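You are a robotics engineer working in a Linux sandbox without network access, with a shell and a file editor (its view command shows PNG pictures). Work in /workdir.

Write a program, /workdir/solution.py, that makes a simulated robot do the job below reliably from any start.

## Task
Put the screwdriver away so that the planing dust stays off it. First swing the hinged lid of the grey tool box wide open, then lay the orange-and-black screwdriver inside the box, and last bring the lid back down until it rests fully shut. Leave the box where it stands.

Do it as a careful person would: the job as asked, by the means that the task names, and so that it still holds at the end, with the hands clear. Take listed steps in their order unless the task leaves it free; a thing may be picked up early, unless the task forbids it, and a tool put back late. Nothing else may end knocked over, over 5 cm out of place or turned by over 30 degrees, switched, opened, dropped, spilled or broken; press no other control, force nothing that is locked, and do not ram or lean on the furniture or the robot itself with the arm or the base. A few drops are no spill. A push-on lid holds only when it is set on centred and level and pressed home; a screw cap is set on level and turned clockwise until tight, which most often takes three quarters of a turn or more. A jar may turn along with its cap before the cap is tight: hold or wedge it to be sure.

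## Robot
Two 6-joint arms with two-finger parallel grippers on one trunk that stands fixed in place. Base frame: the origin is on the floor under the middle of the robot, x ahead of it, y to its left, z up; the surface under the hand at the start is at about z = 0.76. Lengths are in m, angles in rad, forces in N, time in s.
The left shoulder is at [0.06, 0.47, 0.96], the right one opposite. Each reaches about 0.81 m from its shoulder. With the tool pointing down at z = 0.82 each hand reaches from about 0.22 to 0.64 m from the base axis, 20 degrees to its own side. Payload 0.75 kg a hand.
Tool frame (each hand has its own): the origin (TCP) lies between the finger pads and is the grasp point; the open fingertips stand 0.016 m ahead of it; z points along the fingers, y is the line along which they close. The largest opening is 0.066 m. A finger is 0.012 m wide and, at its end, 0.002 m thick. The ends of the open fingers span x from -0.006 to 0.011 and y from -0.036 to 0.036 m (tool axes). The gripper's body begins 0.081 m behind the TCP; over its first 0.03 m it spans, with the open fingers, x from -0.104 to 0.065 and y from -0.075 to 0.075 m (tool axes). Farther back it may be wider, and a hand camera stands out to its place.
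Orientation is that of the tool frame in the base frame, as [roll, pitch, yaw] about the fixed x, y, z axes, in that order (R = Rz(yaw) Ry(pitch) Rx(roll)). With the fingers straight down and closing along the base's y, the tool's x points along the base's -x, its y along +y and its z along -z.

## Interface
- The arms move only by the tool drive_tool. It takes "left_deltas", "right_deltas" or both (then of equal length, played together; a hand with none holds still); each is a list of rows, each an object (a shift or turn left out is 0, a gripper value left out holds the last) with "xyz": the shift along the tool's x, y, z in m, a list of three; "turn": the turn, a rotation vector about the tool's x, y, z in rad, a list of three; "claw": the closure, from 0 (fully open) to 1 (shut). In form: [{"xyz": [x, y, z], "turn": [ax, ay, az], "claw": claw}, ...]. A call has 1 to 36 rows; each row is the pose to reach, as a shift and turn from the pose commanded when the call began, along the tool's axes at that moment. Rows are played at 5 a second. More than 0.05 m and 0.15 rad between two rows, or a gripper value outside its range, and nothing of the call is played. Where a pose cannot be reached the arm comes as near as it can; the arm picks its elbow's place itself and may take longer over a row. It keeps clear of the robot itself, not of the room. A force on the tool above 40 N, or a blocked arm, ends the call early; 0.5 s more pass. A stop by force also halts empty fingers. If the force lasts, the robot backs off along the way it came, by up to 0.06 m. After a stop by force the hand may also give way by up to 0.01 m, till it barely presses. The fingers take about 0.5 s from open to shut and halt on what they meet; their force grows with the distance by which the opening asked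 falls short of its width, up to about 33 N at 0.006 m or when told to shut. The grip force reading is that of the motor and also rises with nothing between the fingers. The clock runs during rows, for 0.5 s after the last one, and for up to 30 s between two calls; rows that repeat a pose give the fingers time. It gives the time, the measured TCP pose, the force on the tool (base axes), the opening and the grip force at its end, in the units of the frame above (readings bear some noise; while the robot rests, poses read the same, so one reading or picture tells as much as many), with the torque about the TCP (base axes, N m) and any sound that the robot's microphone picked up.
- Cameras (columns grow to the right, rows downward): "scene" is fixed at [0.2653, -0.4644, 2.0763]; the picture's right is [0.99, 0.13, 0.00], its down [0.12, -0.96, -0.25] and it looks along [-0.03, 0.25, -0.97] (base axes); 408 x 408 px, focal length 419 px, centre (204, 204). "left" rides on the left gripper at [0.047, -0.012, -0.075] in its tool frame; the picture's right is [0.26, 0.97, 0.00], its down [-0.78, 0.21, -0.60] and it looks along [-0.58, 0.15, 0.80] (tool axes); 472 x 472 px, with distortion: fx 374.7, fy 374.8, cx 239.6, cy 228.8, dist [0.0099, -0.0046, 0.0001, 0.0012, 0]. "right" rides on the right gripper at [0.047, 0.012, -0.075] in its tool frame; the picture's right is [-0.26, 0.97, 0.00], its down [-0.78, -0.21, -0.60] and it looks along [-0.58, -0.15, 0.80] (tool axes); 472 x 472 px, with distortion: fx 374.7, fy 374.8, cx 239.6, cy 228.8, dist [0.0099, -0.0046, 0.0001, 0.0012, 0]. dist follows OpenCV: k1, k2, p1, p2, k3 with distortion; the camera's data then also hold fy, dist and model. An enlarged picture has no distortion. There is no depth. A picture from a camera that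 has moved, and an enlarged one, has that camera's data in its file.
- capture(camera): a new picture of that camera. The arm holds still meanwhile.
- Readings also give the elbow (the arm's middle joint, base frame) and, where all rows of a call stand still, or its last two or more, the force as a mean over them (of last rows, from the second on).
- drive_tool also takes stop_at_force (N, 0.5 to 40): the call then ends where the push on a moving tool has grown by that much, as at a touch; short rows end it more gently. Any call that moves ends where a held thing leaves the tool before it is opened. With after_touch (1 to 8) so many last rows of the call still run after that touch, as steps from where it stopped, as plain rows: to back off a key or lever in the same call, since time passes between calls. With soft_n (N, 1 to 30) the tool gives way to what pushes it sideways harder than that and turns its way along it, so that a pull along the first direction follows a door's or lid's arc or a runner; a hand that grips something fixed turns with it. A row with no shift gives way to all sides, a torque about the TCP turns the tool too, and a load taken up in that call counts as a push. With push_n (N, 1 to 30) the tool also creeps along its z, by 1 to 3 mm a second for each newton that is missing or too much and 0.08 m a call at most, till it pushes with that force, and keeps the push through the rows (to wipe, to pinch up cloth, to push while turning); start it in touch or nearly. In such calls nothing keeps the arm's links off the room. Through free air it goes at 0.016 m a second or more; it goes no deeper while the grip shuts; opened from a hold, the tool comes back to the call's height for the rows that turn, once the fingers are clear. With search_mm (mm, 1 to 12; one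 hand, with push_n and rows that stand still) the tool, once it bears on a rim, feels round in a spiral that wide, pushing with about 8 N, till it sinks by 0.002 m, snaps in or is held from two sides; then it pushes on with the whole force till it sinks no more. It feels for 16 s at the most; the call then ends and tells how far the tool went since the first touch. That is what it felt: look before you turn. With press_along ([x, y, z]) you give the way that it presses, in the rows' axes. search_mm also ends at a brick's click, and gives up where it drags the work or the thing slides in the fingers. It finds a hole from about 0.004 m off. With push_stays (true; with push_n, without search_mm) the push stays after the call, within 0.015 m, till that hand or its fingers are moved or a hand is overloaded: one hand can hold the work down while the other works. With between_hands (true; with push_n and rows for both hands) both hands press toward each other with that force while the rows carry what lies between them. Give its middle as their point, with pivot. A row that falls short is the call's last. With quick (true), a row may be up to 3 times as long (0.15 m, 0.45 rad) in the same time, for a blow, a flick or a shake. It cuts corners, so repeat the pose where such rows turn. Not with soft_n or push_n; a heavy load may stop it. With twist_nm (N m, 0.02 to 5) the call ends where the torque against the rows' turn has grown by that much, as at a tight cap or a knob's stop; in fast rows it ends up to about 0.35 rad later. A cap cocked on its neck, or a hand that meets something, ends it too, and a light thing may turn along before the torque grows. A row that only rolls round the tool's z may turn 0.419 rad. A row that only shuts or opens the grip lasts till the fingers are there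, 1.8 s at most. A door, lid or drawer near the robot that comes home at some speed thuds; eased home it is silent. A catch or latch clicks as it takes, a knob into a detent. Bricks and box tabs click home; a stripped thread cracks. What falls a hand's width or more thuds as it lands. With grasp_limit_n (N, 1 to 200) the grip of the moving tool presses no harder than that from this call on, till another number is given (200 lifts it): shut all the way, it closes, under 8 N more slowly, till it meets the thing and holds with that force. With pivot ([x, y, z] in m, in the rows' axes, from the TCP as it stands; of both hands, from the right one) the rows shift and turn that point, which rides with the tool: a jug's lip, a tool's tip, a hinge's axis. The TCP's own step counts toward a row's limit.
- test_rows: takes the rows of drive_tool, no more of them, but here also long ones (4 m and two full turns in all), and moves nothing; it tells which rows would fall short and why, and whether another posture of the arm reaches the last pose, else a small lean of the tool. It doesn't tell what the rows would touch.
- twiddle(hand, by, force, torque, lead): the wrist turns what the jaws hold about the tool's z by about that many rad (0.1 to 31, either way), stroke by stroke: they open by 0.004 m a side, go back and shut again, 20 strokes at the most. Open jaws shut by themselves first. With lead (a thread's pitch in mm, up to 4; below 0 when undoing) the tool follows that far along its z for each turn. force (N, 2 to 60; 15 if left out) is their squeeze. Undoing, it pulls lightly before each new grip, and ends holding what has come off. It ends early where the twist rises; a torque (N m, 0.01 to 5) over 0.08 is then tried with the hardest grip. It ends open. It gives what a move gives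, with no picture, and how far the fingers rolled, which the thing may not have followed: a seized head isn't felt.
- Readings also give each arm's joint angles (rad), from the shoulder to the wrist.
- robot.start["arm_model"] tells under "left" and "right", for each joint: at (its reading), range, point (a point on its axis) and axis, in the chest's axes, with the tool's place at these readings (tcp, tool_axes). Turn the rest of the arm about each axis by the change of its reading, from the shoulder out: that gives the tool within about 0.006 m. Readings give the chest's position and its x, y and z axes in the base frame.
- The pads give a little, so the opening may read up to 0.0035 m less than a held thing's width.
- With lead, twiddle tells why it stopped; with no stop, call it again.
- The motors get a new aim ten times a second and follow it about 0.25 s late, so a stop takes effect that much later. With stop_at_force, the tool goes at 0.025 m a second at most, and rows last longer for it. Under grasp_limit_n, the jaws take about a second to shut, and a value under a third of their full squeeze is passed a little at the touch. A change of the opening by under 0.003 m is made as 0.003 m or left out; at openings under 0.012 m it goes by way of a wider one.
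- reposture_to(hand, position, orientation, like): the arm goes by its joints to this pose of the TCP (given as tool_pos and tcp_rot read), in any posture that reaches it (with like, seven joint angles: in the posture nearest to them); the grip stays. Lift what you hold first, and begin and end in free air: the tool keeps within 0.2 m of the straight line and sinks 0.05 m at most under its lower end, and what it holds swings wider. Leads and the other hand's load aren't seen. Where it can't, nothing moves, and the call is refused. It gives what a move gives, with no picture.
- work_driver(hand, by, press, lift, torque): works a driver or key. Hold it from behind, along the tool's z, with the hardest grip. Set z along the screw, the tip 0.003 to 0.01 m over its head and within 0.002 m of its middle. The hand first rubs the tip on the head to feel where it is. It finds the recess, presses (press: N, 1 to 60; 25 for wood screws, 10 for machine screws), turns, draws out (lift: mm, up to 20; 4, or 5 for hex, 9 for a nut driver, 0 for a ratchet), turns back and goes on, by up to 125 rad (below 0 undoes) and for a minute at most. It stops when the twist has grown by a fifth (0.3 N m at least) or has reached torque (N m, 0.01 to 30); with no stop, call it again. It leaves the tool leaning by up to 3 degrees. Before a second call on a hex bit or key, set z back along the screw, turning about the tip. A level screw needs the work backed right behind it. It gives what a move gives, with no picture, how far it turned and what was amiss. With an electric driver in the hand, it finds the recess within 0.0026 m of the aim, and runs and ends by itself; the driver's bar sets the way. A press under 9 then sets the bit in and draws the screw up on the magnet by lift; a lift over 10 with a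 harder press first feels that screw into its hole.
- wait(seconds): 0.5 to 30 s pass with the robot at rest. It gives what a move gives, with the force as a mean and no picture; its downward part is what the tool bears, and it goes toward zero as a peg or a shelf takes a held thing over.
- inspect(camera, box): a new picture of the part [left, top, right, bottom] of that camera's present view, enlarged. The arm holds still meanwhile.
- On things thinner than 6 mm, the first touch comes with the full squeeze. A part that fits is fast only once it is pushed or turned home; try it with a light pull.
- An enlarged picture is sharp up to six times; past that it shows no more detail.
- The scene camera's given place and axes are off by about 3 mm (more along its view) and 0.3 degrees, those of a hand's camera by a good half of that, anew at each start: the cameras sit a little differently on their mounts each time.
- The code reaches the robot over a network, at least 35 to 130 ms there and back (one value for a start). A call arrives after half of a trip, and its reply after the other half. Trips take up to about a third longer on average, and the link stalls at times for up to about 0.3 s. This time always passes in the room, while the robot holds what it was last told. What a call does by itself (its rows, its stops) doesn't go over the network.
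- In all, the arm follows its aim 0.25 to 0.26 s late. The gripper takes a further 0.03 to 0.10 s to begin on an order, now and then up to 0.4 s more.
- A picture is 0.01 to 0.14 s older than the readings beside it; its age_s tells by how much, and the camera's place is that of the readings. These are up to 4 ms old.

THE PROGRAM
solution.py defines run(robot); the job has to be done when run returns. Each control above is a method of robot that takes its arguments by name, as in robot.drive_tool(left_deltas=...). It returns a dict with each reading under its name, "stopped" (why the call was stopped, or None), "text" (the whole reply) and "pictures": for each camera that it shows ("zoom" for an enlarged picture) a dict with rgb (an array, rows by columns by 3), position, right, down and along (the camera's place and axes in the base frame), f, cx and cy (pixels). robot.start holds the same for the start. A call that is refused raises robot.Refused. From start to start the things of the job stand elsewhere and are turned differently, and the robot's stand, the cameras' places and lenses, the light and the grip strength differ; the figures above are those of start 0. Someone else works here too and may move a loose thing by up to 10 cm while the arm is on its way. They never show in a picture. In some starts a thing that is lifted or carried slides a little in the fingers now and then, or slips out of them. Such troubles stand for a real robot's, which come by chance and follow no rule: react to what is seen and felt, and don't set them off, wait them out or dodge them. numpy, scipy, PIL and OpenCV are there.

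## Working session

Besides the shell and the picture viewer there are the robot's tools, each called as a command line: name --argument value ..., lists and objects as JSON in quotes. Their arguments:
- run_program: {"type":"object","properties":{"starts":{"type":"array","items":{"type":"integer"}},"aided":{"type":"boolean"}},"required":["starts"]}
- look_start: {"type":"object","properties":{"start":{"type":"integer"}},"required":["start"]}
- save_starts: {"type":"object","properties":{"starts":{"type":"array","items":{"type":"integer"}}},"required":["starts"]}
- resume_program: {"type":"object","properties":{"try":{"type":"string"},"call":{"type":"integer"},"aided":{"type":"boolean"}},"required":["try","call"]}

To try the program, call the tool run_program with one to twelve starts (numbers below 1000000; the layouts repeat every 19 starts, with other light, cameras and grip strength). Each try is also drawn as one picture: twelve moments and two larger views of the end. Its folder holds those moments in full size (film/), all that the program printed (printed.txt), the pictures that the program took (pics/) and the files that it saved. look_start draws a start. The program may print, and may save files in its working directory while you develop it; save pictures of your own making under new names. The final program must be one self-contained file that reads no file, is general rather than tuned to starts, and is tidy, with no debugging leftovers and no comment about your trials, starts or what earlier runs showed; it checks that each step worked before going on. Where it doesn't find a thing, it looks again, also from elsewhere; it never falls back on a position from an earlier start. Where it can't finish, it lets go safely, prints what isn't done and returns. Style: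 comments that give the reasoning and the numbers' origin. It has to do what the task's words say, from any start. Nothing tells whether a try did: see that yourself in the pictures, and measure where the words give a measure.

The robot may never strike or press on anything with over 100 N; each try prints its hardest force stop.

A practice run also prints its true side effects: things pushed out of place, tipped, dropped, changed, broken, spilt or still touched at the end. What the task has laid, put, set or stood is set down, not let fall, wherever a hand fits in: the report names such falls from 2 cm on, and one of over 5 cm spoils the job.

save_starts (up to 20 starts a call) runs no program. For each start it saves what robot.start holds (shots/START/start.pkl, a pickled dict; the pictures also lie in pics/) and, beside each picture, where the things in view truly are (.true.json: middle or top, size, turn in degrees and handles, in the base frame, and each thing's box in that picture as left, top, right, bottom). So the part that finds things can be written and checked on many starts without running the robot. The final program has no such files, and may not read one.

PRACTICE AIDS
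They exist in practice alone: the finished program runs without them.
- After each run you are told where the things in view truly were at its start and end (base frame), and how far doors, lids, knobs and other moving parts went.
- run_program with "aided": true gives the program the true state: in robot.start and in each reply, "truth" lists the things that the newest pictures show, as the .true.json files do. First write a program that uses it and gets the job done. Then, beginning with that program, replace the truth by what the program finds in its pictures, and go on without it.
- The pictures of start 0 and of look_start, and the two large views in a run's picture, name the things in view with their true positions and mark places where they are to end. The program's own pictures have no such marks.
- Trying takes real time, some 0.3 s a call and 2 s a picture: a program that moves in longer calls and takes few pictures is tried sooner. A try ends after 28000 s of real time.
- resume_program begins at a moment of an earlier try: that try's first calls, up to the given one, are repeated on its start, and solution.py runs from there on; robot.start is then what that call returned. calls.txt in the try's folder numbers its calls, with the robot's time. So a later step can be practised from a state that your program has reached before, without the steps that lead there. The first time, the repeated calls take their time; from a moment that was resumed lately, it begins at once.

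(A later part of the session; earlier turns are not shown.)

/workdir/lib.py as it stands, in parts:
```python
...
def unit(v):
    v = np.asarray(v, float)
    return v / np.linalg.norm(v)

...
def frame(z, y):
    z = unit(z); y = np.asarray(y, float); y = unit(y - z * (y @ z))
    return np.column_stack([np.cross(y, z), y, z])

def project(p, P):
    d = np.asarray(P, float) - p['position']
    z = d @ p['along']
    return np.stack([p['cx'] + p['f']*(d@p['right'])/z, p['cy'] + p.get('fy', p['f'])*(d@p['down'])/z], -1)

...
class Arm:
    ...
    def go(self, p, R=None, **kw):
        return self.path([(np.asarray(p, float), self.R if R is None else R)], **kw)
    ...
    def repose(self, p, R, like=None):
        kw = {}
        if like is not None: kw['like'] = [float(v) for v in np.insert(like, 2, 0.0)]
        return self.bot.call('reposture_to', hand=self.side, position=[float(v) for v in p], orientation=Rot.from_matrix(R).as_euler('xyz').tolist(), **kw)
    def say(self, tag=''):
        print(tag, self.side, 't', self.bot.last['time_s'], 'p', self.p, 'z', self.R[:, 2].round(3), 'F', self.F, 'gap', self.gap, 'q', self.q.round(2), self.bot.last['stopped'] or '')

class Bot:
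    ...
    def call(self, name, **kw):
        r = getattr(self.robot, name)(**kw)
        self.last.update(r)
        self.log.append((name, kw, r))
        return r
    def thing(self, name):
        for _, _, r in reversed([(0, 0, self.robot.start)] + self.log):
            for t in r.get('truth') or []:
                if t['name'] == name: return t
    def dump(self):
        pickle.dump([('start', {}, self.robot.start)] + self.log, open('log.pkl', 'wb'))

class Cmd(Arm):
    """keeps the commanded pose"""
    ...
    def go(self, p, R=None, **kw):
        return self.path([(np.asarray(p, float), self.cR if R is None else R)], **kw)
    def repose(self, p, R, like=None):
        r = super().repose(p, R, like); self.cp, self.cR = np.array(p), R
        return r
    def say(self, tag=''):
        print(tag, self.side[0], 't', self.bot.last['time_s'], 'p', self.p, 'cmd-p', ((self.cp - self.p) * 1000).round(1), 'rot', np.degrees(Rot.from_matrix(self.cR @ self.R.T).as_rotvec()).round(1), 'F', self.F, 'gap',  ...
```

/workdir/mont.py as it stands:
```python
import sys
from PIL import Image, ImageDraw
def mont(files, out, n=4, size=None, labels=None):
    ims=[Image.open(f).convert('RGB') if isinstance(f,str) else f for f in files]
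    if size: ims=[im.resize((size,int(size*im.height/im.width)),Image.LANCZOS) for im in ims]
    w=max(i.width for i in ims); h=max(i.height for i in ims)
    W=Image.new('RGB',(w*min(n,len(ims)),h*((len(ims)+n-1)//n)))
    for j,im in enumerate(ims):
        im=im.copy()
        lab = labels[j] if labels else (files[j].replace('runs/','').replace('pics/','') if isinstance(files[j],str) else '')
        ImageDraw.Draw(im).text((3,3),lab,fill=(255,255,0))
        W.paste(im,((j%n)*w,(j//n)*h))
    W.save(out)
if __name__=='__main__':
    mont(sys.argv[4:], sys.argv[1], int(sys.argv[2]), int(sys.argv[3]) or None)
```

View /workdir/view/m.png

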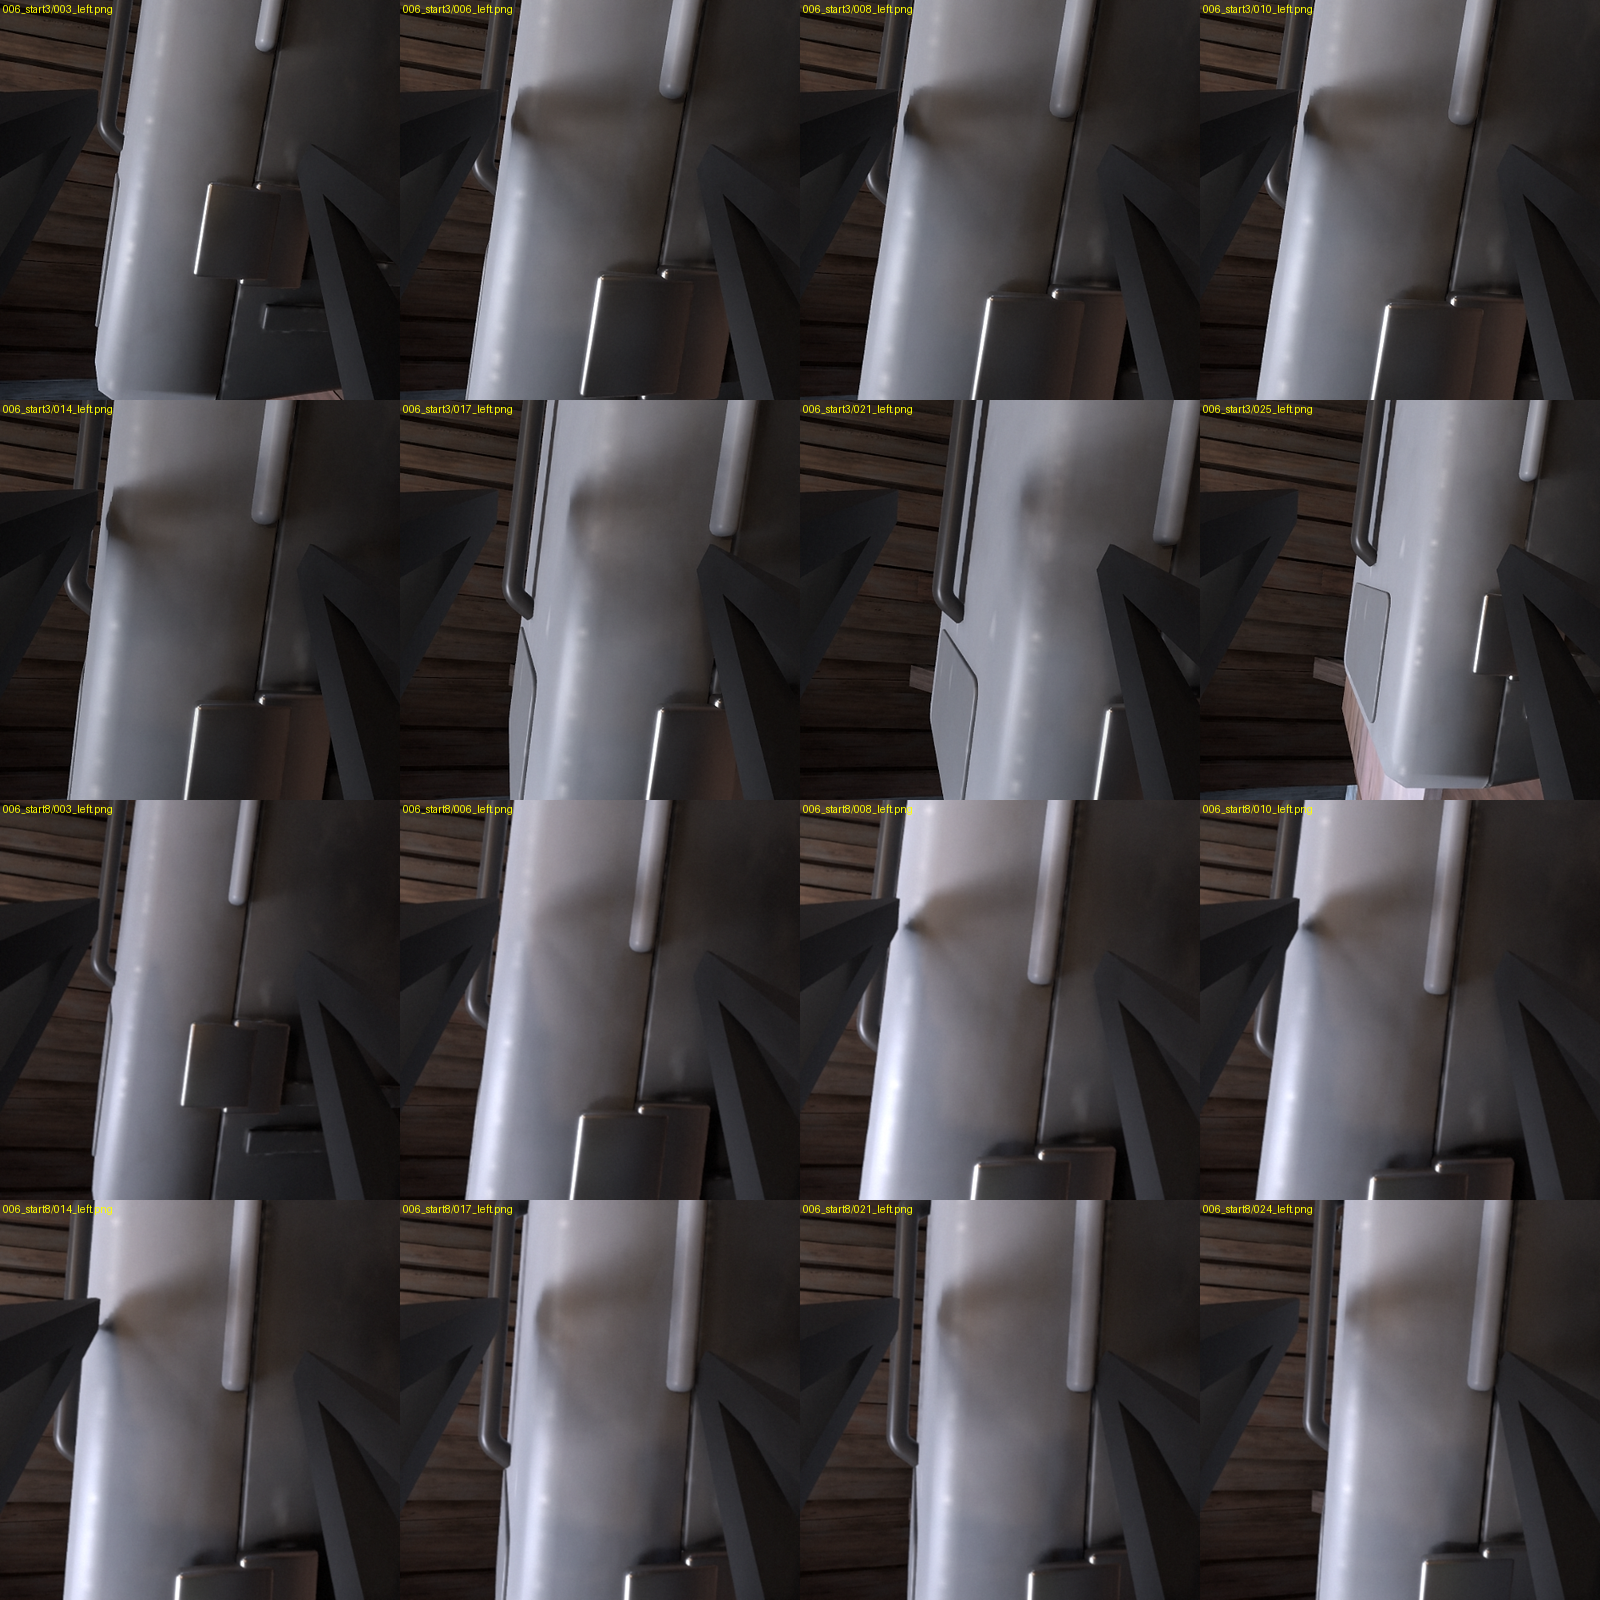

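```bash
cd /workdir; cat > exp4.py <<'EOF'
def look_pose(side, cam, target, upv):
    """tool pose that puts the hand camera at cam looking at target; the picture's down follows upv"""
    s = 1 if side == 'left' else -1
    al = unit([-0.58, 0.15 * s, 0.80]); x = unit(np.array([-1., 0, 0]) + al * al[0])
    A = np.column_stack([x, np.cross(al, x), al])
    d = unit(np.array(target) - cam); xv = unit(upv - d * (upv @ d))
    B = np.column_stack([xv, np.cross(d, xv), d])
    R = B @ A.T
    return cam - R @ np.array([0.047, -0.012 * s, -0.075]), R
def run(robot):
    b = Bot(robot); L, Rr = Cmd(b, 'left'), Cmd(b, 'right')
    lid = b.thing('tool box lid')
    piv = np.array(lid['pivot']); tab = np.array(lid['handles'][0]); c = np.array(lid['centre'])
    u = unit((piv - tab) * [1, 1, 0]); up = np.array([0, 0, 1.0]); a = np.cross(up, u)
    o = c * [1, 1, 0]
    P = lambda x, y, z: o + u * x + a * y + up * z
    views = [(L, P(-0.2, 0.42, 1.0), P(0, 0.18, 0.84), up),
             (L, P(-0.25, 0.25, 0.96), P(-0.1, 0.08, 0.85), up),
             (L, P(-0.27, 0.12, 0.97), P(-0.1, 0.06, 0.85), up),
             (L, P(-0.17, 0.30, 0.95), P(-0.1, 0.1, 0.86), up),
             (L, P(-0.2, 0.45, 1.1), P(0, 0.1, 0.9), up),
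             (Rr, P(-0.1, -0.42, 0.98), P(0, -0.18, 0.84), up),
             (Rr, P(-0.25, -0.25, 0.96), P(-0.1, -0.08, 0.85), up),
             (Rr, P(-0.27, -0.05, 0.97), P(-0.1, -0.04, 0.85), up),
             (Rr, P(-0.13, -0.33, 0.94), P(-0.1, -0.1, 0.86), up),
             (Rr, P(0.17, -0.36, 0.98), P(0.1, -0.1, 0.87), up),]
    for A, cam, tg, upv in views:
        p, R = look_pose(A.side, cam, tg, upv)
        try:
            A.repose(p + up * 0.08, R); A.go(p); A.say()
        except robot.Refused as e:
            print('refused', e); continue
        b.call('capture', camera=A.side)
        A.go(p + up * 0.08)
    b.dump()
EOF
cat lib.py exp4.py > solution.py
```

```text
(no output)
```

run_program --starts '[17]' --aided true

```text
start 17: the program ran to its end; ended at 40 s after 37 calls; force stops 0; side effects: none; picture: runs/007_start17/film.png
truly, at the start (base frame, m): tool box lid middle [0.424, -0.012, 0.927], turned to -0.0 degrees (shut 0.0, open 105.0); cross screwdriver middle [0.477, -0.363, 0.768], turned -157.0 degrees; tool box middle [0.425, -0.012, 0.821], turned -92.0 degrees
truly, at the end (base frame, m): tool box lid middle [0.424, -0.012, 0.927], turned to -0.0 degrees (shut 0.0, open 105.0); cross screwdriver middle [0.477, -0.363, 0.768], turned -157.0 degrees; tool box middle [0.425, -0.012, 0.821], turned -92.0 degrees
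truly, parts that move: tool box lid turns from 0 (shut) to 105 (open) degrees: -0 at the start, -0 to -0 on the way, -0 at the end
 l t 2.9 p [0.2807 0.3533 0.9553] cmd-p [ 1.  -1.4 -1.1] rot [-0.1 -0.1 -0.1] F [0.4 1.6 7.3] gap 0.066 q [ 0.12 -0.45  2.45  0.56  1.   -1.1 ] 
 l t 7.1 p [0.2291 0.1851 0.9177] cmd-p [ 0.2 -1.1 -1.8] rot [-0.2 -0.   0. ] F [ 1.3 -0.8  7.8] gap 0.066 q [ 0.94 -0.22  2.42  0.34  0.46 -0.25] 
 l t 11.1 p [0.2237 0.0891 0.9165] cmd-p [-0.7 -0.9 -0.7] rot [-0.2  0.1 -0.1] F [ 1.6 -1.3  7.1] gap 0.066 q [ 1.24  0.08  2.03 -0.24  0.67  1.  ] 
 l t 15.7 p [0.2832 0.2168 0.9112] cmd-p [ 1.6 -0.7 -1.4] rot [-0.1  0.   0.3] F [ 1.1 -1.8  6.5] gap 0.066 q [ 0.56 -0.08  2.32  0.76  0.75 -1.29] 
 l t 19.8 p [0.2722 0.3745 1.0529] cmd-p [-0.8 -0.1  2.3] rot [-0.1 -1.2  0. ] F [10.4 -0.6  5.7] gap 0.066 q [-0.02 -0.51  2.16  0.52  1.47 -1.19] 
 r t 24.6 p [ 0.3417 -0.36    0.9341] cmd-p [-0.3  0.9 -1.4] rot [ 0.1  0.  -0.4] F [2.4 0.7 7.5] gap 0.066 q [ 0.06 -0.12  2.23  0.56  1.06 -1.43] 
 r t 28.9 p [ 0.2187 -0.1972  0.9178] cmd-p [-0.1  0.5 -1.9] rot [ 0.3  0.  -0.4] F [1.8 1.8 7.6] gap 0.066 q [ 0.97 -0.29  2.48  0.26  0.45 -0.1 ] 
 r t 33.1 p [ 0.2226 -0.0511  0.9144] cmd-p [-0.5  0.9 -0.5] rot [ 0.3 -0.3  0.4] F [1.4 3.1 6.5] gap 0.066 q [ 1.32  0.24  1.81 -0.35  0.85  1.46] 
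 r t 38.4 p [ 0.2954 -0.2567  0.9074] cmd-p [ 0.3  0.1 -1.9] rot [ 0.4  0.  -0.3] F [2.  1.5 6.5] gap 0.066 q [ 0.36 -0.05  2.33  0.83  0.91 -1.66] 
refused it found no way there; nothing moved
```

```bash
cd /workdir; python3 -c "
import pickle, numpy as np
from PIL import Image
from mont import mont
L=pickle.load(open('runs/007_start17/log.pkl','rb'))
ims=[]
for n,kw,r in L:
    if n=='capture':
        im=list(r['pictures'].values())[0]['rgb']
        im=(255*(im/255.)**0.55).astype('uint8')[::-1,::-1]
        ims.append(Image.fromarray(im))
mont(ims,'view/m.png',3,560,labels=[str(i) for i in range(len(ims))])
"
```

```text
(no output)
```

View /workdir/view/m.png

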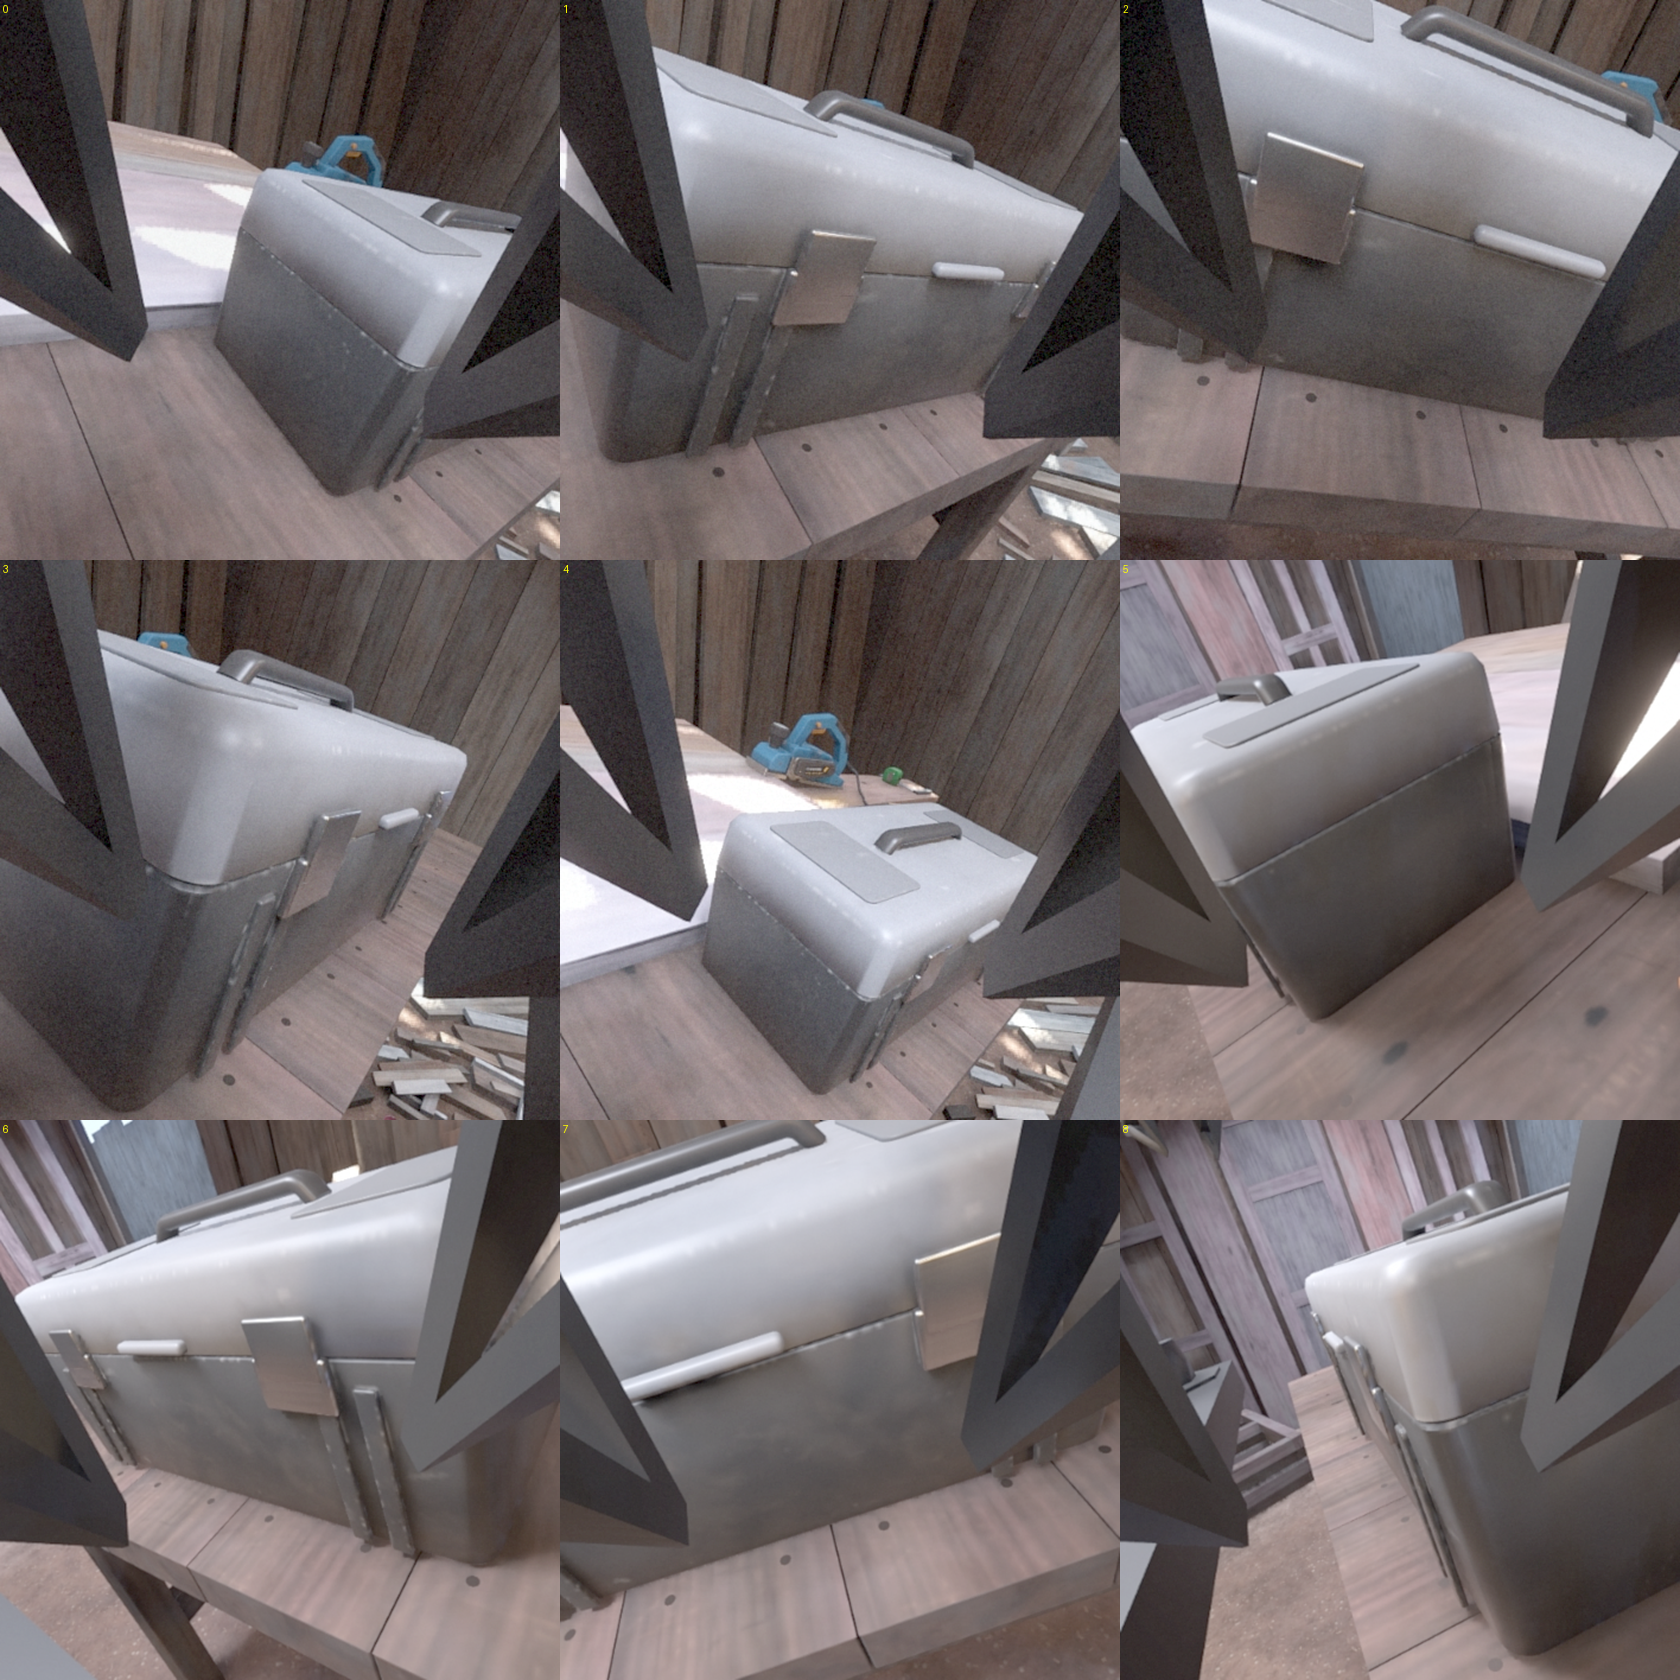

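```bash
cd /workdir; cat > exp5.py <<'EOF'
def run(robot):
    b = Bot(robot); L, Rr = Cmd(b, 'left'), Cmd(b, 'right')
    for A, s in ((L, 1), (Rr, -1)):
        d = np.array([np.cos(1.2), s * np.sin(1.2), 0])
        R = frame([0, 0, -1], np.cross([0, 0, 1], d))
        A.repose(np.array([0.06, s * 0.47, 1.16]) + d * 0.24, R); A.say()
    lid = b.thing('tool box lid'); sd = b.thing('cross screwdriver')
    p = b.call('capture', camera='scene')['pictures']['scene']
    c = np.array(lid['centre']); a = np.array(lid['axis'])
    for P, h in ((c, 0.25), (c + a * 0.11, 0.14), (c - a * 0.11, 0.14), (np.array(sd['centre']), 0.14)):
        u, v = project(p, P); h = h * p['f'] / ((P - p['position']) @ p['along'])
        u = np.clip(u, h, 408 - h); v = np.clip(v, h, 408 - h)
        b.call('inspect', camera='scene', box=[int(u-h), int(v-h), int(u-h) + int(2*h), int(v-h) + int(2*h)])
    b.dump()
EOF
cat lib.py exp5.py > solution.py
```

```text
(no output)
```

run_program --starts '[0,1,2,3,4,5,6,7,8,9]' --aided true

```text
start 0: the program ran to its end; ended at 6 s after 7 calls; force stops 0; side effects: none; picture: runs/008_start0/film.png
truly, at the start (base frame, m): tool box lid middle [0.334, 0.026, 0.927], turned to -0.0 degrees (shut 0.0, open 105.0); cross screwdriver middle [0.409, -0.5, 0.775], turned -123.0 degrees; tool box middle [0.335, 0.026, 0.821], turned -100.0 degrees
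truly, at the end (base frame, m): tool box lid middle [0.334, 0.026, 0.927], turned to -0.0 degrees (shut 0.0, open 105.0); cross screwdriver middle [0.409, -0.5, 0.775], turned -123.0 degrees; tool box middle [0.335, 0.026, 0.821], turned -100.0 degrees
truly, parts that move: tool box lid turns from 0 (shut) to 105 (open) degrees: -0 at the start, -0 to -0 on the way, -0 at the end
 l t 2.1 p [0.1491 0.6971 1.1553] cmd-p [-2.1 -3.4  4.7] rot [ 1.3 -0.5  0.3] F [ 5.1  9.9 11.4] gap 0.066 q [-1.2  -0.32  1.58  0.    1.91 -0.  ] 
 r t 5.2 p [ 0.1495 -0.6971  1.1547] cmd-p [-2.5  3.4  5.3] rot [-1.3 -0.6 -0.1] F [ 5.8 -9.8  8.9] gap 0.066 q [-1.19 -0.32  1.58 -0.    1.9   0.  ]

start 1: the program ran to its end; ended at 6 s after 7 calls; force stops 0; side effects: none; picture: runs/008_start1/film.png
truly, at the start (base frame, m): tool box lid middle [0.332, 0.064, 0.927], turned to -0.0 degrees (shut 0.0, open 105.0); cross screwdriver middle [0.373, -0.444, 0.775], turned -98.0 degrees; tool box middle [0.333, 0.064, 0.821], turned -81.0 degrees
truly, at the end (base frame, m): tool box lid middle [0.332, 0.064, 0.927], turned to -0.0 degrees (shut 0.0, open 105.0); cross screwdriver middle [0.373, -0.444, 0.775], turned -98.0 degrees; tool box middle [0.333, 0.064, 0.821], turned -81.0 degrees
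truly, parts that move: tool box lid turns from 0 (shut) to 105 (open) degrees: -0 at the start, -0 to -0 on the way, -0 at the end
 l t 2.1 p [0.1483 0.6948 1.1583] cmd-p [-1.3 -1.1  1.7] rot [ 0.6 -0.3  0.1] F [3.6 4.3 6.9] gap 0.066 q [-1.2  -0.33  1.58  0.    1.91  0.  ] 
 r t 5.3 p [ 0.1495 -0.6967  1.1543] cmd-p [-2.5  3.   5.7] rot [-1.4 -0.6 -0.3] F [  5.1 -10.4  10. ] gap 0.066 q [-1.2  -0.32  1.58  0.    1.9   0.  ]

start 2: the program ran to its end; ended at 6 s after 7 calls; force stops 0; side effects: none; picture: runs/008_start2/film.png
truly, at the start (base frame, m): tool box lid middle [0.363, 0.057, 0.927], turned to -0.0 degrees (shut 0.0, open 105.0); cross screwdriver middle [0.422, -0.384, 0.775], turned -98.0 degrees; tool box middle [0.364, 0.057, 0.821], turned -86.0 degrees
truly, at the end (base frame, m): tool box lid middle [0.363, 0.057, 0.927], turned to -0.0 degrees (shut 0.0, open 105.0); cross screwdriver middle [0.422, -0.384, 0.775], turned -98.0 degrees; tool box middle [0.364, 0.057, 0.821], turned -86.0 degrees
truly, parts that move: tool box lid turns from 0 (shut) to 105 (open) degrees: -0 at the start, -0 to -0 on the way, -0 at the end
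 l t 2.1 p [0.1491 0.6969 1.1543] cmd-p [-2.1 -3.2  5.7] rot [ 1.3 -0.5  0.3] F [5.3 9.8 9.3] gap 0.066 q [-1.2  -0.32  1.58  0.    1.9  -0.  ] 
 r t 5.4 p [ 0.1488 -0.6969  1.1549] cmd-p [-1.8  3.2  5.1] rot [-1.3 -0.6 -0.1] F [ 4.7 -9.9  9.6] gap 0.066 q [-1.2  -0.32  1.58 -0.    1.9   0.  ]

start 3: the program ran to its end; ended at 5 s after 7 calls; force stops 0; side effects: none; picture: runs/008_start3/film.png
truly, at the start (base frame, m): tool box lid middle [0.378, 0.034, 0.927], turned to -0.0 degrees (shut 0.0, open 105.0); cross screwdriver middle [0.335, -0.326, 0.775], turned -46.0 degrees; tool box middle [0.379, 0.034, 0.821], turned -88.0 degrees
truly, at the end (base frame, m): tool box lid middle [0.378, 0.034, 0.927], turned to -0.0 degrees (shut 0.0, open 105.0); cross screwdriver middle [0.335, -0.326, 0.775], turned -46.0 degrees; tool box middle [0.379, 0.034, 0.821], turned -88.0 degrees
truly, parts that move: tool box lid turns from 0 (shut) to 105 (open) degrees: -0 at the start, -0 to -0 on the way, -0 at the end
 l t 2.1 p [0.1474 0.6922 1.1562] cmd-p [-0.4  1.5  3.8] rot [ 0.7 -0.4  0.5] F [-2.7 -8.9 -9.6] gap 0.066 q [-1.19 -0.34  1.59 -0.    1.9  -0.  ] 
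 r t 4.2 p [ 0.1482 -0.6919  1.1583] cmd-p [-1.2 -1.8  1.7] rot [-0.3 -0.3 -0.3] F [-1.1  6.  -3. ] gap 0.066 q [-1.19 -0.34  1.59 -0.    1.9   0.  ]

start 4: the program ran to its end; ended at 6 s after 7 calls; force stops 0; side effects: none; picture: runs/008_start4/film.png
truly, at the start (base frame, m): tool box lid middle [0.354, 0.154, 0.927], turned to -0.0 degrees (shut 0.0, open 105.0); cross screwdriver middle [0.409, -0.226, 0.775], turned -93.0 degrees; tool box middle [0.355, 0.154, 0.821], turned -84.0 degrees
truly, at the end (base frame, m): tool box lid middle [0.354, 0.154, 0.927], turned to -0.0 degrees (shut 0.0, open 105.0); cross screwdriver middle [0.409, -0.226, 0.775], turned -93.0 degrees; tool box middle [0.355, 0.154, 0.821], turned -84.0 degrees
truly, parts that move: tool box lid turns from 0 (shut) to 105 (open) degrees: -0 at the start, -0 to -0 on the way, -0 at the end
 l t 3.1 p [0.1492 0.6968 1.1548] cmd-p [-2.2 -3.1  5.2] rot [ 1.4 -0.6 -0. ] F [ 5.1 11.3 10.5] gap 0.066 q [-1.2  -0.32  1.58  0.    1.91  0.  ] 
 r t 5.2 p [ 0.1475 -0.6918  1.1581] cmd-p [-0.5 -1.9  1.9] rot [-0.2 -0.2 -0.1] F [-1.1  4.5 -3.2] gap 0.066 q [-1.19 -0.34  1.59 -0.    1.9   0.  ]

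start 5: the program ran to its end; ended at 6 s after 7 calls; force stops 0; side effects: none; picture: runs/008_start5/film.png
truly, at the start (base frame, m): tool box lid middle [0.369, 0.016, 0.927], turned to -0.0 degrees (shut 0.0, open 105.0); cross screwdriver middle [0.372, -0.476, 0.775], turned 117.0 degrees; tool box middle [0.37, 0.016, 0.821], turned -91.0 degrees
truly, at the end (base frame, m): tool box lid middle [0.369, 0.016, 0.927], turned to -0.0 degrees (shut 0.0, open 105.0); cross screwdriver middle [0.372, -0.476, 0.775], turned 117.0 degrees; tool box middle [0.37, 0.016, 0.821], turned -91.0 degrees
truly, parts that move: tool box lid turns from 0 (shut) to 105 (open) degrees: -0 at the start, -0 to -0 on the way, -0 at the end
 l t 2.1 p [0.149  0.6971 1.155 ] cmd-p [-2.  -3.4  5. ] rot [ 1.2 -0.5  0.3] F [ 5.2 10.1 11. ] gap 0.066 q [-1.2  -0.32  1.58 -0.    1.9  -0.  ] 
 r t 5.3 p [ 0.1494 -0.697   1.1552] cmd-p [-2.4  3.3  4.8] rot [-1.1 -0.4 -0. ] F [  5.2 -10.4   9.3] gap 0.066 q [-1.2  -0.32  1.58  0.    1.9   0.  ]

start 6: the program ran to its end; ended at 6 s after 7 calls; force stops 0; side effects: none; picture: runs/008_start6/film.png
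truly, at the start (base frame, m): tool box lid middle [0.402, -0.038, 0.927], turned to -0.0 degrees (shut 0.0, open 105.0); cross screwdriver middle [0.331, -0.413, 0.775], turned -62.0 degrees; tool box middle [0.403, -0.038, 0.821], turned -91.0 degrees
truly, at the end (base frame, m): tool box lid middle [0.402, -0.038, 0.927], turned to -0.0 degrees (shut 0.0, open 105.0); cross screwdriver middle [0.331, -0.413, 0.775], turned -62.0 degrees; tool box middle [0.403, -0.038, 0.821], turned -91.0 degrees
truly, parts that move: tool box lid turns from 0 (shut) to 105 (open) degrees: -0 at the start, -0 to -0 on the way, -0 at the end
 l t 2.1 p [0.1498 0.6972 1.1546] cmd-p [-2.8 -3.5  5.4] rot [ 1.2 -0.6  0.4] F [ 5.8 10.6 10.5] gap 0.066 q [-1.19 -0.32  1.58 -0.    1.9  -0.  ] 
 r t 5.0 p [ 0.1493 -0.6973  1.1544] cmd-p [-2.3  3.6  5.6] rot [-1.4 -0.6 -0.1] F [ 6.2 -9.8 10.3] gap 0.066 q [-1.2  -0.32  1.58  0.    1.9   0.  ]

start 7: the program ran to its end; ended at 6 s after 7 calls; force stops 0; side effects: none; picture: runs/008_start7/film.png
truly, at the start (base frame, m): tool box lid middle [0.364, -0.048, 0.927], turned to -0.0 degrees (shut 0.0, open 105.0); cross screwdriver middle [0.369, -0.394, 0.775], turned -123.0 degrees; tool box middle [0.365, -0.048, 0.821], turned -79.0 degrees
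truly, at the end (base frame, m): tool box lid middle [0.364, -0.048, 0.927], turned to -0.0 degrees (shut 0.0, open 105.0); cross screwdriver middle [0.369, -0.394, 0.775], turned -123.0 degrees; tool box middle [0.365, -0.048, 0.821], turned -79.0 degrees
truly, parts that move: tool box lid turns from 0 (shut) to 105 (open) degrees: -0 at the start, -0 to -0 on the way, -0 at the end
 l t 2.2 p [0.1497 0.6968 1.1551] cmd-p [-2.7 -3.1  4.9] rot [ 1.1 -0.5  0.4] F [6.1 9.3 9.9] gap 0.0659 q [-1.19 -0.32  1.58 -0.    1.9   0.  ] 
 r t 5.3 p [ 0.1488 -0.697   1.1551] cmd-p [-1.8  3.3  4.9] rot [-1.2 -0.4 -0.3] F [  5.2 -10.8  10.2] gap 0.0659 q [-1.2  -0.32  1.58  0.    1.9  -0.  ]

start 8: the program ran to its end; ended at 6 s after 7 calls; force stops 0; side effects: none; picture: runs/008_start8/film.png
truly, at the start (base frame, m): tool box lid middle [0.364, -0.022, 0.927], turned to -0.0 degrees (shut 0.0, open 105.0); cross screwdriver middle [0.313, -0.323, 0.775], turned -18.0 degrees; tool box middle [0.365, -0.022, 0.821], turned -87.0 degrees
truly, at the end (base frame, m): tool box lid middle [0.364, -0.022, 0.927], turned to -0.0 degrees (shut 0.0, open 105.0); cross screwdriver middle [0.313, -0.323, 0.775], turned -18.0 degrees; tool box middle [0.365, -0.022, 0.821], turned -87.0 degrees
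truly, parts that move: tool box lid turns from 0 (shut) to 105 (open) degrees: -0 at the start, -0 to -0 on the way, -0 at the end
 l t 2.1 p [0.1494 0.697  1.1549] cmd-p [-2.4 -3.3  5.1] rot [ 1.3 -0.6  0.5] F [ 5.  10.4 11.3] gap 0.0659 q [-1.19 -0.32  1.58 -0.    1.9  -0.  ] 
 r t 5.2 p [ 0.15   -0.6979  1.1554] cmd-p [-3.   4.2  4.6] rot [-1.4 -0.6 -0.1] F [  5.7 -11.2  10.5] gap 0.0659 q [-1.19 -0.31  1.57  0.    1.91  0.  ]

start 9: the program ran to its end; ended at 6 s after 7 calls; force stops 0; side effects: none; picture: runs/008_start9/film.png
truly, at the start (base frame, m): tool box lid middle [0.391, 0.014, 0.927], turned to -0.0 degrees (shut 0.0, open 105.0); cross screwdriver middle [0.313, -0.398, 0.775], turned -99.0 degrees; tool box middle [0.392, 0.014, 0.821], turned -100.0 degrees
truly, at the end (base frame, m): tool box lid middle [0.391, 0.014, 0.927], turned to -0.0 degrees (shut 0.0, open 105.0); cross screwdriver middle [0.313, -0.398, 0.775], turned -99.0 degrees; tool box middle [0.392, 0.014, 0.821], turned -100.0 degrees
truly, parts that move: tool box lid turns from 0 (shut) to 105 (open) degrees: -0 at the start, -0 to -0 on the way, -0 at the end
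 l t 2.1 p [0.1487 0.6974 1.1547] cmd-p [-1.7 -3.7  5.3] rot [ 1.2 -0.6  0. ] F [ 4.9 10.   9.4] gap 0.066 q [-1.2  -0.32  1.58 -0.    1.9   0.  ] 
 r t 5.4 p [ 0.1489 -0.6973  1.1548] cmd-p [-1.9  3.6  5.2] rot [-1.2 -0.5 -0.3] F [  5.6 -12.7  12.7] gap 0.066 q [-1.2  -0.32  1.58  0.    1.9  -0.  ]
```

run_program --starts '[10,11,12,13,14,15,16,17,18]' --aided true

```text
start 10: the program ran to its end; ended at 6 s after 7 calls; force stops 0; side effects: none; picture: runs/009_start10/film.png
truly, at the start (base frame, m): tool box lid middle [0.393, 0.015, 0.927], turned to -0.0 degrees (shut 0.0, open 105.0); cross screwdriver middle [0.417, -0.255, 0.775], turned 172.0 degrees; tool box middle [0.394, 0.015, 0.821], turned -87.0 degrees
truly, at the end (base frame, m): tool box lid middle [0.393, 0.015, 0.927], turned to -0.0 degrees (shut 0.0, open 105.0); cross screwdriver middle [0.417, -0.255, 0.775], turned 172.0 degrees; tool box middle [0.394, 0.015, 0.821], turned -87.0 degrees
truly, parts that move: tool box lid turns from 0 (shut) to 105 (open) degrees: -0 at the start, -0 to -0 on the way, -0 at the end
 l t 2.1 p [0.1498 0.6974 1.1545] cmd-p [-2.8 -3.7  5.5] rot [ 1.2 -0.6  0.4] F [ 4.8 10.  10.3] gap 0.066 q [-1.19 -0.32  1.58 -0.    1.9  -0.  ] 
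 r t 5.4 p [ 0.1491 -0.6973  1.1543] cmd-p [-2.1  3.6  5.7] rot [-1.6 -0.7 -0.1] F [  4.4 -11.8  11.5] gap 0.066 q [-1.2  -0.31  1.58 -0.    1.91  0.  ]

start 11: the program ran to its end; ended at 6 s after 7 calls; force stops 0; side effects: none; picture: runs/009_start11/film.png
truly, at the start (base frame, m): tool box lid middle [0.39, 0.001, 0.927], turned to -0.0 degrees (shut 0.0, open 105.0); cross screwdriver middle [0.367, -0.338, 0.775], turned 148.0 degrees; tool box middle [0.391, 0.001, 0.821], turned -86.0 degrees
truly, at the end (base frame, m): tool box lid middle [0.39, 0.001, 0.927], turned to -0.0 degrees (shut 0.0, open 105.0); cross screwdriver middle [0.367, -0.338, 0.775], turned 148.0 degrees; tool box middle [0.391, 0.001, 0.821], turned -86.0 degrees
truly, parts that move: tool box lid turns from 0 (shut) to 105 (open) degrees: -0 at the start, -0 to -0 on the way, -0 at the end
 l t 2.1 p [0.1489 0.6971 1.1556] cmd-p [-1.9 -3.4  4.4] rot [ 1.3 -0.4  0.3] F [ 4.  10.6 11.5] gap 0.066 q [-1.2  -0.32  1.58  0.    1.9  -0.  ] 
 r t 5.4 p [ 0.1488 -0.6971  1.1547] cmd-p [-1.8  3.4  5.3] rot [-1.4 -0.5 -0.3] F [  5.4 -10.4   9.8] gap 0.066 q [-1.2  -0.32  1.58  0.    1.91 -0.  ]

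start 12: the program ran to its end; ended at 4 s after 7 calls; force stops 0; side effects: none; picture: runs/009_start12/film.png
truly, at the start (base frame, m): tool box lid middle [0.304, 0.051, 0.927], turned to -0.0 degrees (shut 0.0, open 105.0); cross screwdriver middle [0.287, -0.301, 0.775], turned -33.0 degrees; tool box middle [0.305, 0.051, 0.821], turned -91.0 degrees
truly, at the end (base frame, m): tool box lid middle [0.304, 0.051, 0.927], turned to -0.0 degrees (shut 0.0, open 105.0); cross screwdriver middle [0.287, -0.301, 0.775], turned -33.0 degrees; tool box middle [0.305, 0.051, 0.821], turned -91.0 degrees
truly, parts that move: tool box lid turns from 0 (shut) to 105 (open) degrees: -0 at the start, -0 to -0 on the way, -0 at the end
 l t 2.1 p [0.1492 0.6973 1.1555] cmd-p [-2.2 -3.6  4.5] rot [ 0.9 -0.7  0.3] F [2.9 5.5 1.7] gap 0.0661 q [-1.19 -0.32  1.58 -0.    1.9   0.  ] 
 r t 4.2 p [ 0.1493 -0.6974  1.1559] cmd-p [-2.3  3.7  4.1] rot [-0.9 -0.4 -0.4] F [ 4.4 -9.4  7.6] gap 0.0661 q [-1.2  -0.32  1.58  0.    1.9  -0.  ]

start 13: the program ran to its end; ended at 6 s after 7 calls; force stops 0; side effects: none; picture: runs/009_start13/film.png
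truly, at the start (base frame, m): tool box lid middle [0.372, 0.025, 0.927], turned to -0.0 degrees (shut 0.0, open 105.0); cross screwdriver middle [0.307, -0.29, 0.775], turned 64.0 degrees; tool box middle [0.373, 0.025, 0.821], turned -90.0 degrees
truly, at the end (base frame, m): tool box lid middle [0.372, 0.025, 0.927], turned to -0.0 degrees (shut 0.0, open 105.0); cross screwdriver middle [0.307, -0.29, 0.775], turned 64.0 degrees; tool box middle [0.373, 0.025, 0.821], turned -90.0 degrees
truly, parts that move: tool box lid turns from 0 (shut) to 105 (open) degrees: -0 at the start, -0 to -0 on the way, -0 at the end
 l t 2.1 p [0.15   0.6972 1.1548] cmd-p [-3.  -3.5  5.2] rot [ 1.3 -0.6  0.3] F [4.7 9.5 9.5] gap 0.066 q [-1.19 -0.32  1.58 -0.    1.9   0.  ] 
 r t 5.4 p [ 0.1483 -0.6973  1.1551] cmd-p [-1.3  3.6  4.9] rot [-1.1 -0.4 -0.1] F [  4.5 -10.4  11.5] gap 0.066 q [-1.2  -0.32  1.58  0.    1.9  -0.  ]

start 14: the program ran to its end; ended at 6 s after 7 calls; force stops 0; side effects: none; picture: runs/009_start14/film.png
truly, at the start (base frame, m): tool box lid middle [0.365, 0.0, 0.927], turned to -0.0 degrees (shut 0.0, open 105.0); cross screwdriver middle [0.409, -0.368, 0.775], turned 81.0 degrees; tool box middle [0.366, 0.0, 0.821], turned -81.0 degrees
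truly, at the end (base frame, m): tool box lid middle [0.365, 0.0, 0.927], turned to -0.0 degrees (shut 0.0, open 105.0); cross screwdriver middle [0.409, -0.368, 0.775], turned 81.0 degrees; tool box middle [0.366, 0.0, 0.821], turned -81.0 degrees
truly, parts that move: tool box lid turns from 0 (shut) to 105 (open) degrees: -0 at the start, -0 to -0 on the way, -0 at the end
 l t 2.1 p [0.1495 0.6971 1.1553] cmd-p [-2.5 -3.4  4.7] rot [ 1.3 -0.7  0.4] F [ 5.2 10.5  9.9] gap 0.0659 q [-1.19 -0.32  1.58 -0.    1.91  0.  ] 
 r t 5.2 p [ 0.1495 -0.6975  1.1549] cmd-p [-2.5  3.8  5.1] rot [-1.5 -0.7 -0.1] F [  5.1 -10.5  10.2] gap 0.0659 q [-1.2  -0.31  1.58  0.    1.91  0.  ]

start 15: the program ran to its end; ended at 6 s after 7 calls; force stops 0; side effects: none; picture: runs/009_start15/film.png
truly, at the start (base frame, m): tool box lid middle [0.322, 0.171, 0.927], turned to -0.0 degrees (shut 0.0, open 105.0); cross screwdriver middle [0.326, -0.216, 0.775], turned -1.0 degrees; tool box middle [0.323, 0.171, 0.821], turned -86.0 degrees
truly, at the end (base frame, m): tool box lid middle [0.322, 0.171, 0.927], turned to -0.0 degrees (shut 0.0, open 105.0); cross screwdriver middle [0.326, -0.216, 0.775], turned -1.0 degrees; tool box middle [0.323, 0.171, 0.821], turned -86.0 degrees
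truly, parts that move: tool box lid turns from 0 (shut) to 105 (open) degrees: -0 at the start, -0 to -0 on the way, -0 at the end
 l t 3.1 p [0.1492 0.6971 1.1544] cmd-p [-2.2 -3.4  5.6] rot [ 1.4 -0.5  0.1] F [ 4.7 10.3 10.1] gap 0.066 q [-1.2  -0.32  1.58  0.    1.9  -0.  ] 
 r t 5.2 p [ 0.149  -0.6974  1.1558] cmd-p [-2.   3.7  4.2] rot [-0.9 -0.3 -0.4] F [ 3.5 -7.3  4.8] gap 0.066 q [-1.2  -0.32  1.58  0.    1.9  -0.  ]

start 16: the program ran to its end; ended at 6 s after 7 calls; force stops 0; side effects: none; picture: runs/009_start16/film.png
truly, at the start (base frame, m): tool box lid middle [0.372, 0.025, 0.927], turned to -0.0 degrees (shut 0.0, open 105.0); cross screwdriver middle [0.326, -0.273, 0.775], turned 152.0 degrees; tool box middle [0.373, 0.025, 0.821], turned -90.0 degrees
truly, at the end (base frame, m): tool box lid middle [0.372, 0.025, 0.927], turned to -0.0 degrees (shut 0.0, open 105.0); cross screwdriver middle [0.326, -0.273, 0.775], turned 152.0 degrees; tool box middle [0.373, 0.025, 0.821], turned -90.0 degrees
truly, parts that move: tool box lid turns from 0 (shut) to 105 (open) degrees: -0 at the start, -0 to -0 on the way, -0 at the end
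 l t 2.1 p [0.1494 0.6972 1.1546] cmd-p [-2.4 -3.5  5.4] rot [ 1.4 -0.6  0.3] F [ 4.8 10.3  8.9] gap 0.066 q [-1.2  -0.32  1.58  0.    1.9  -0.  ] 
 r t 5.4 p [ 0.1495 -0.6966  1.155 ] cmd-p [-2.5  2.9  5. ] rot [-1.3 -0.6 -0.3] F [ 4.7 -9.6 10.5] gap 0.066 q [-1.19 -0.32  1.58 -0.    1.9   0.  ]

start 17: the program ran to its end; ended at 6 s after 7 calls; force stops 0; side effects: none; picture: runs/009_start17/film.png
truly, at the start (base frame, m): tool box lid middle [0.424, -0.012, 0.927], turned to -0.0 degrees (shut 0.0, open 105.0); cross screwdriver middle [0.477, -0.363, 0.768], turned -157.0 degrees; tool box middle [0.425, -0.012, 0.821], turned -92.0 degrees
truly, at the end (base frame, m): tool box lid middle [0.424, -0.012, 0.927], turned to -0.0 degrees (shut 0.0, open 105.0); cross screwdriver middle [0.477, -0.363, 0.768], turned -157.0 degrees; tool box middle [0.425, -0.012, 0.821], turned -92.0 degrees
truly, parts that move: tool box lid turns from 0 (shut) to 105 (open) degrees: -0 at the start, -0 to -0 on the way, -0 at the end
 l t 2.1 p [0.1493 0.6958 1.1561] cmd-p [-2.3 -2.1  3.9] rot [ 1.  -0.5  0.3] F [ 4.7  7.8 10. ] gap 0.066 q [-1.19 -0.32  1.58 -0.    1.9   0.  ] 
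 r t 5.2 p [ 0.1503 -0.6979  1.1546] cmd-p [-3.3  4.2  5.4] rot [-1.5 -0.7 -0.1] F [  5.  -12.2  12.4] gap 0.066 q [-1.19 -0.31  1.58  0.    1.91  0.  ]

start 18: the program ran to its end; ended at 6 s after 7 calls; force stops 0; side effects: none; picture: runs/009_start18/film.png
truly, at the start (base frame, m): tool box lid middle [0.372, 0.025, 0.927], turned to -0.0 degrees (shut 0.0, open 105.0); cross screwdriver middle [0.339, -0.34, 0.775], turned -119.0 degrees; tool box middle [0.373, 0.025, 0.821], turned -90.0 degrees
truly, at the end (base frame, m): tool box lid middle [0.372, 0.025, 0.927], turned to -0.0 degrees (shut 0.0, open 105.0); cross screwdriver middle [0.339, -0.34, 0.775], turned -119.0 degrees; tool box middle [0.373, 0.025, 0.821], turned -90.0 degrees
truly, parts that move: tool box lid turns from 0 (shut) to 105 (open) degrees: -0 at the start, -0 to -0 on the way, -0 at the end
 l t 2.1 p [0.15   0.6973 1.1543] cmd-p [-3.  -3.6  5.7] rot [ 1.5 -0.6  0.1] F [ 5.5 11.5 10.1] gap 0.066 q [-1.19 -0.31  1.58  0.    1.9   0.  ] 
 r t 5.4 p [ 0.1488 -0.697   1.1546] cmd-p [-1.8  3.3  5.4] rot [-1.4 -0.6 -0.1] F [ 5.6 -9.7  8.9] gap 0.066 q [-1.2  -0.32  1.58 -0.    1.9   0.  ]
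```

```bash
cd /workdir; cat > data.py <<'EOF'
import pickle, glob, numpy as np
from lib import *
def load(run): return pickle.load(open(f'runs/{run}/log.pkl','rb'))
def pics(L): return [(k,p,r) for n,kw,r in L[1:] for k,p in r.get('pictures',{}).items()]
def truth_frame(tr):
    """origin on the table under the box centre; x to the back, y to the left"""
    lid=[t for t in tr if t['name']=='tool box lid'][0]
    piv=np.array(lid['pivot']); tab=np.array(lid['handles'][0])
    u=unit((piv-tab)*[1,1,0]); o=((piv+tab)/2+np.array(lid['centre']))/2+u*0.001; o[2]=0.76
    return o, np.column_stack([u,np.cross([0,0,1],u),[0,0,1]])
def rectify(p,o,e1,e2,r1,r2,res):
    A,B=np.meshgrid(np.arange(r1[0],r1[1],res),np.arange(r2[0],r2[1],res))
    uv=project(p,o+A[...,None]*e1+B[...,None]*e2).astype('float32')
    return cv2.remap(p['rgb'],uv[...,0],uv[...,1],cv2.INTER_CUBIC)
def scene_runs():
    return sorted([g[5:] for g in glob.glob('runs/008_*')+glob.glob('runs/009_*')],key=lambda s:int(s.split('start')[1]))
EOF
python3 -c "
from data import *
from PIL import Image
from mont import mont
ims=[];labs=[]
for run in scene_runs():
    L=load(run); P=pics(L); o,R=truth_frame(L[0][2]['truth'])
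    im=rectify(P[1][1],o+[0,0,0.181],-R[:,1],-R[:,0],(-0.24,0.24),(-0.14,0.14),0.0012)
    ims.append(Image.fromarray(im)); labs.append(run)
mont(ims,'view/m.png',4,None,labs)
"
```

```text
(no output)
```

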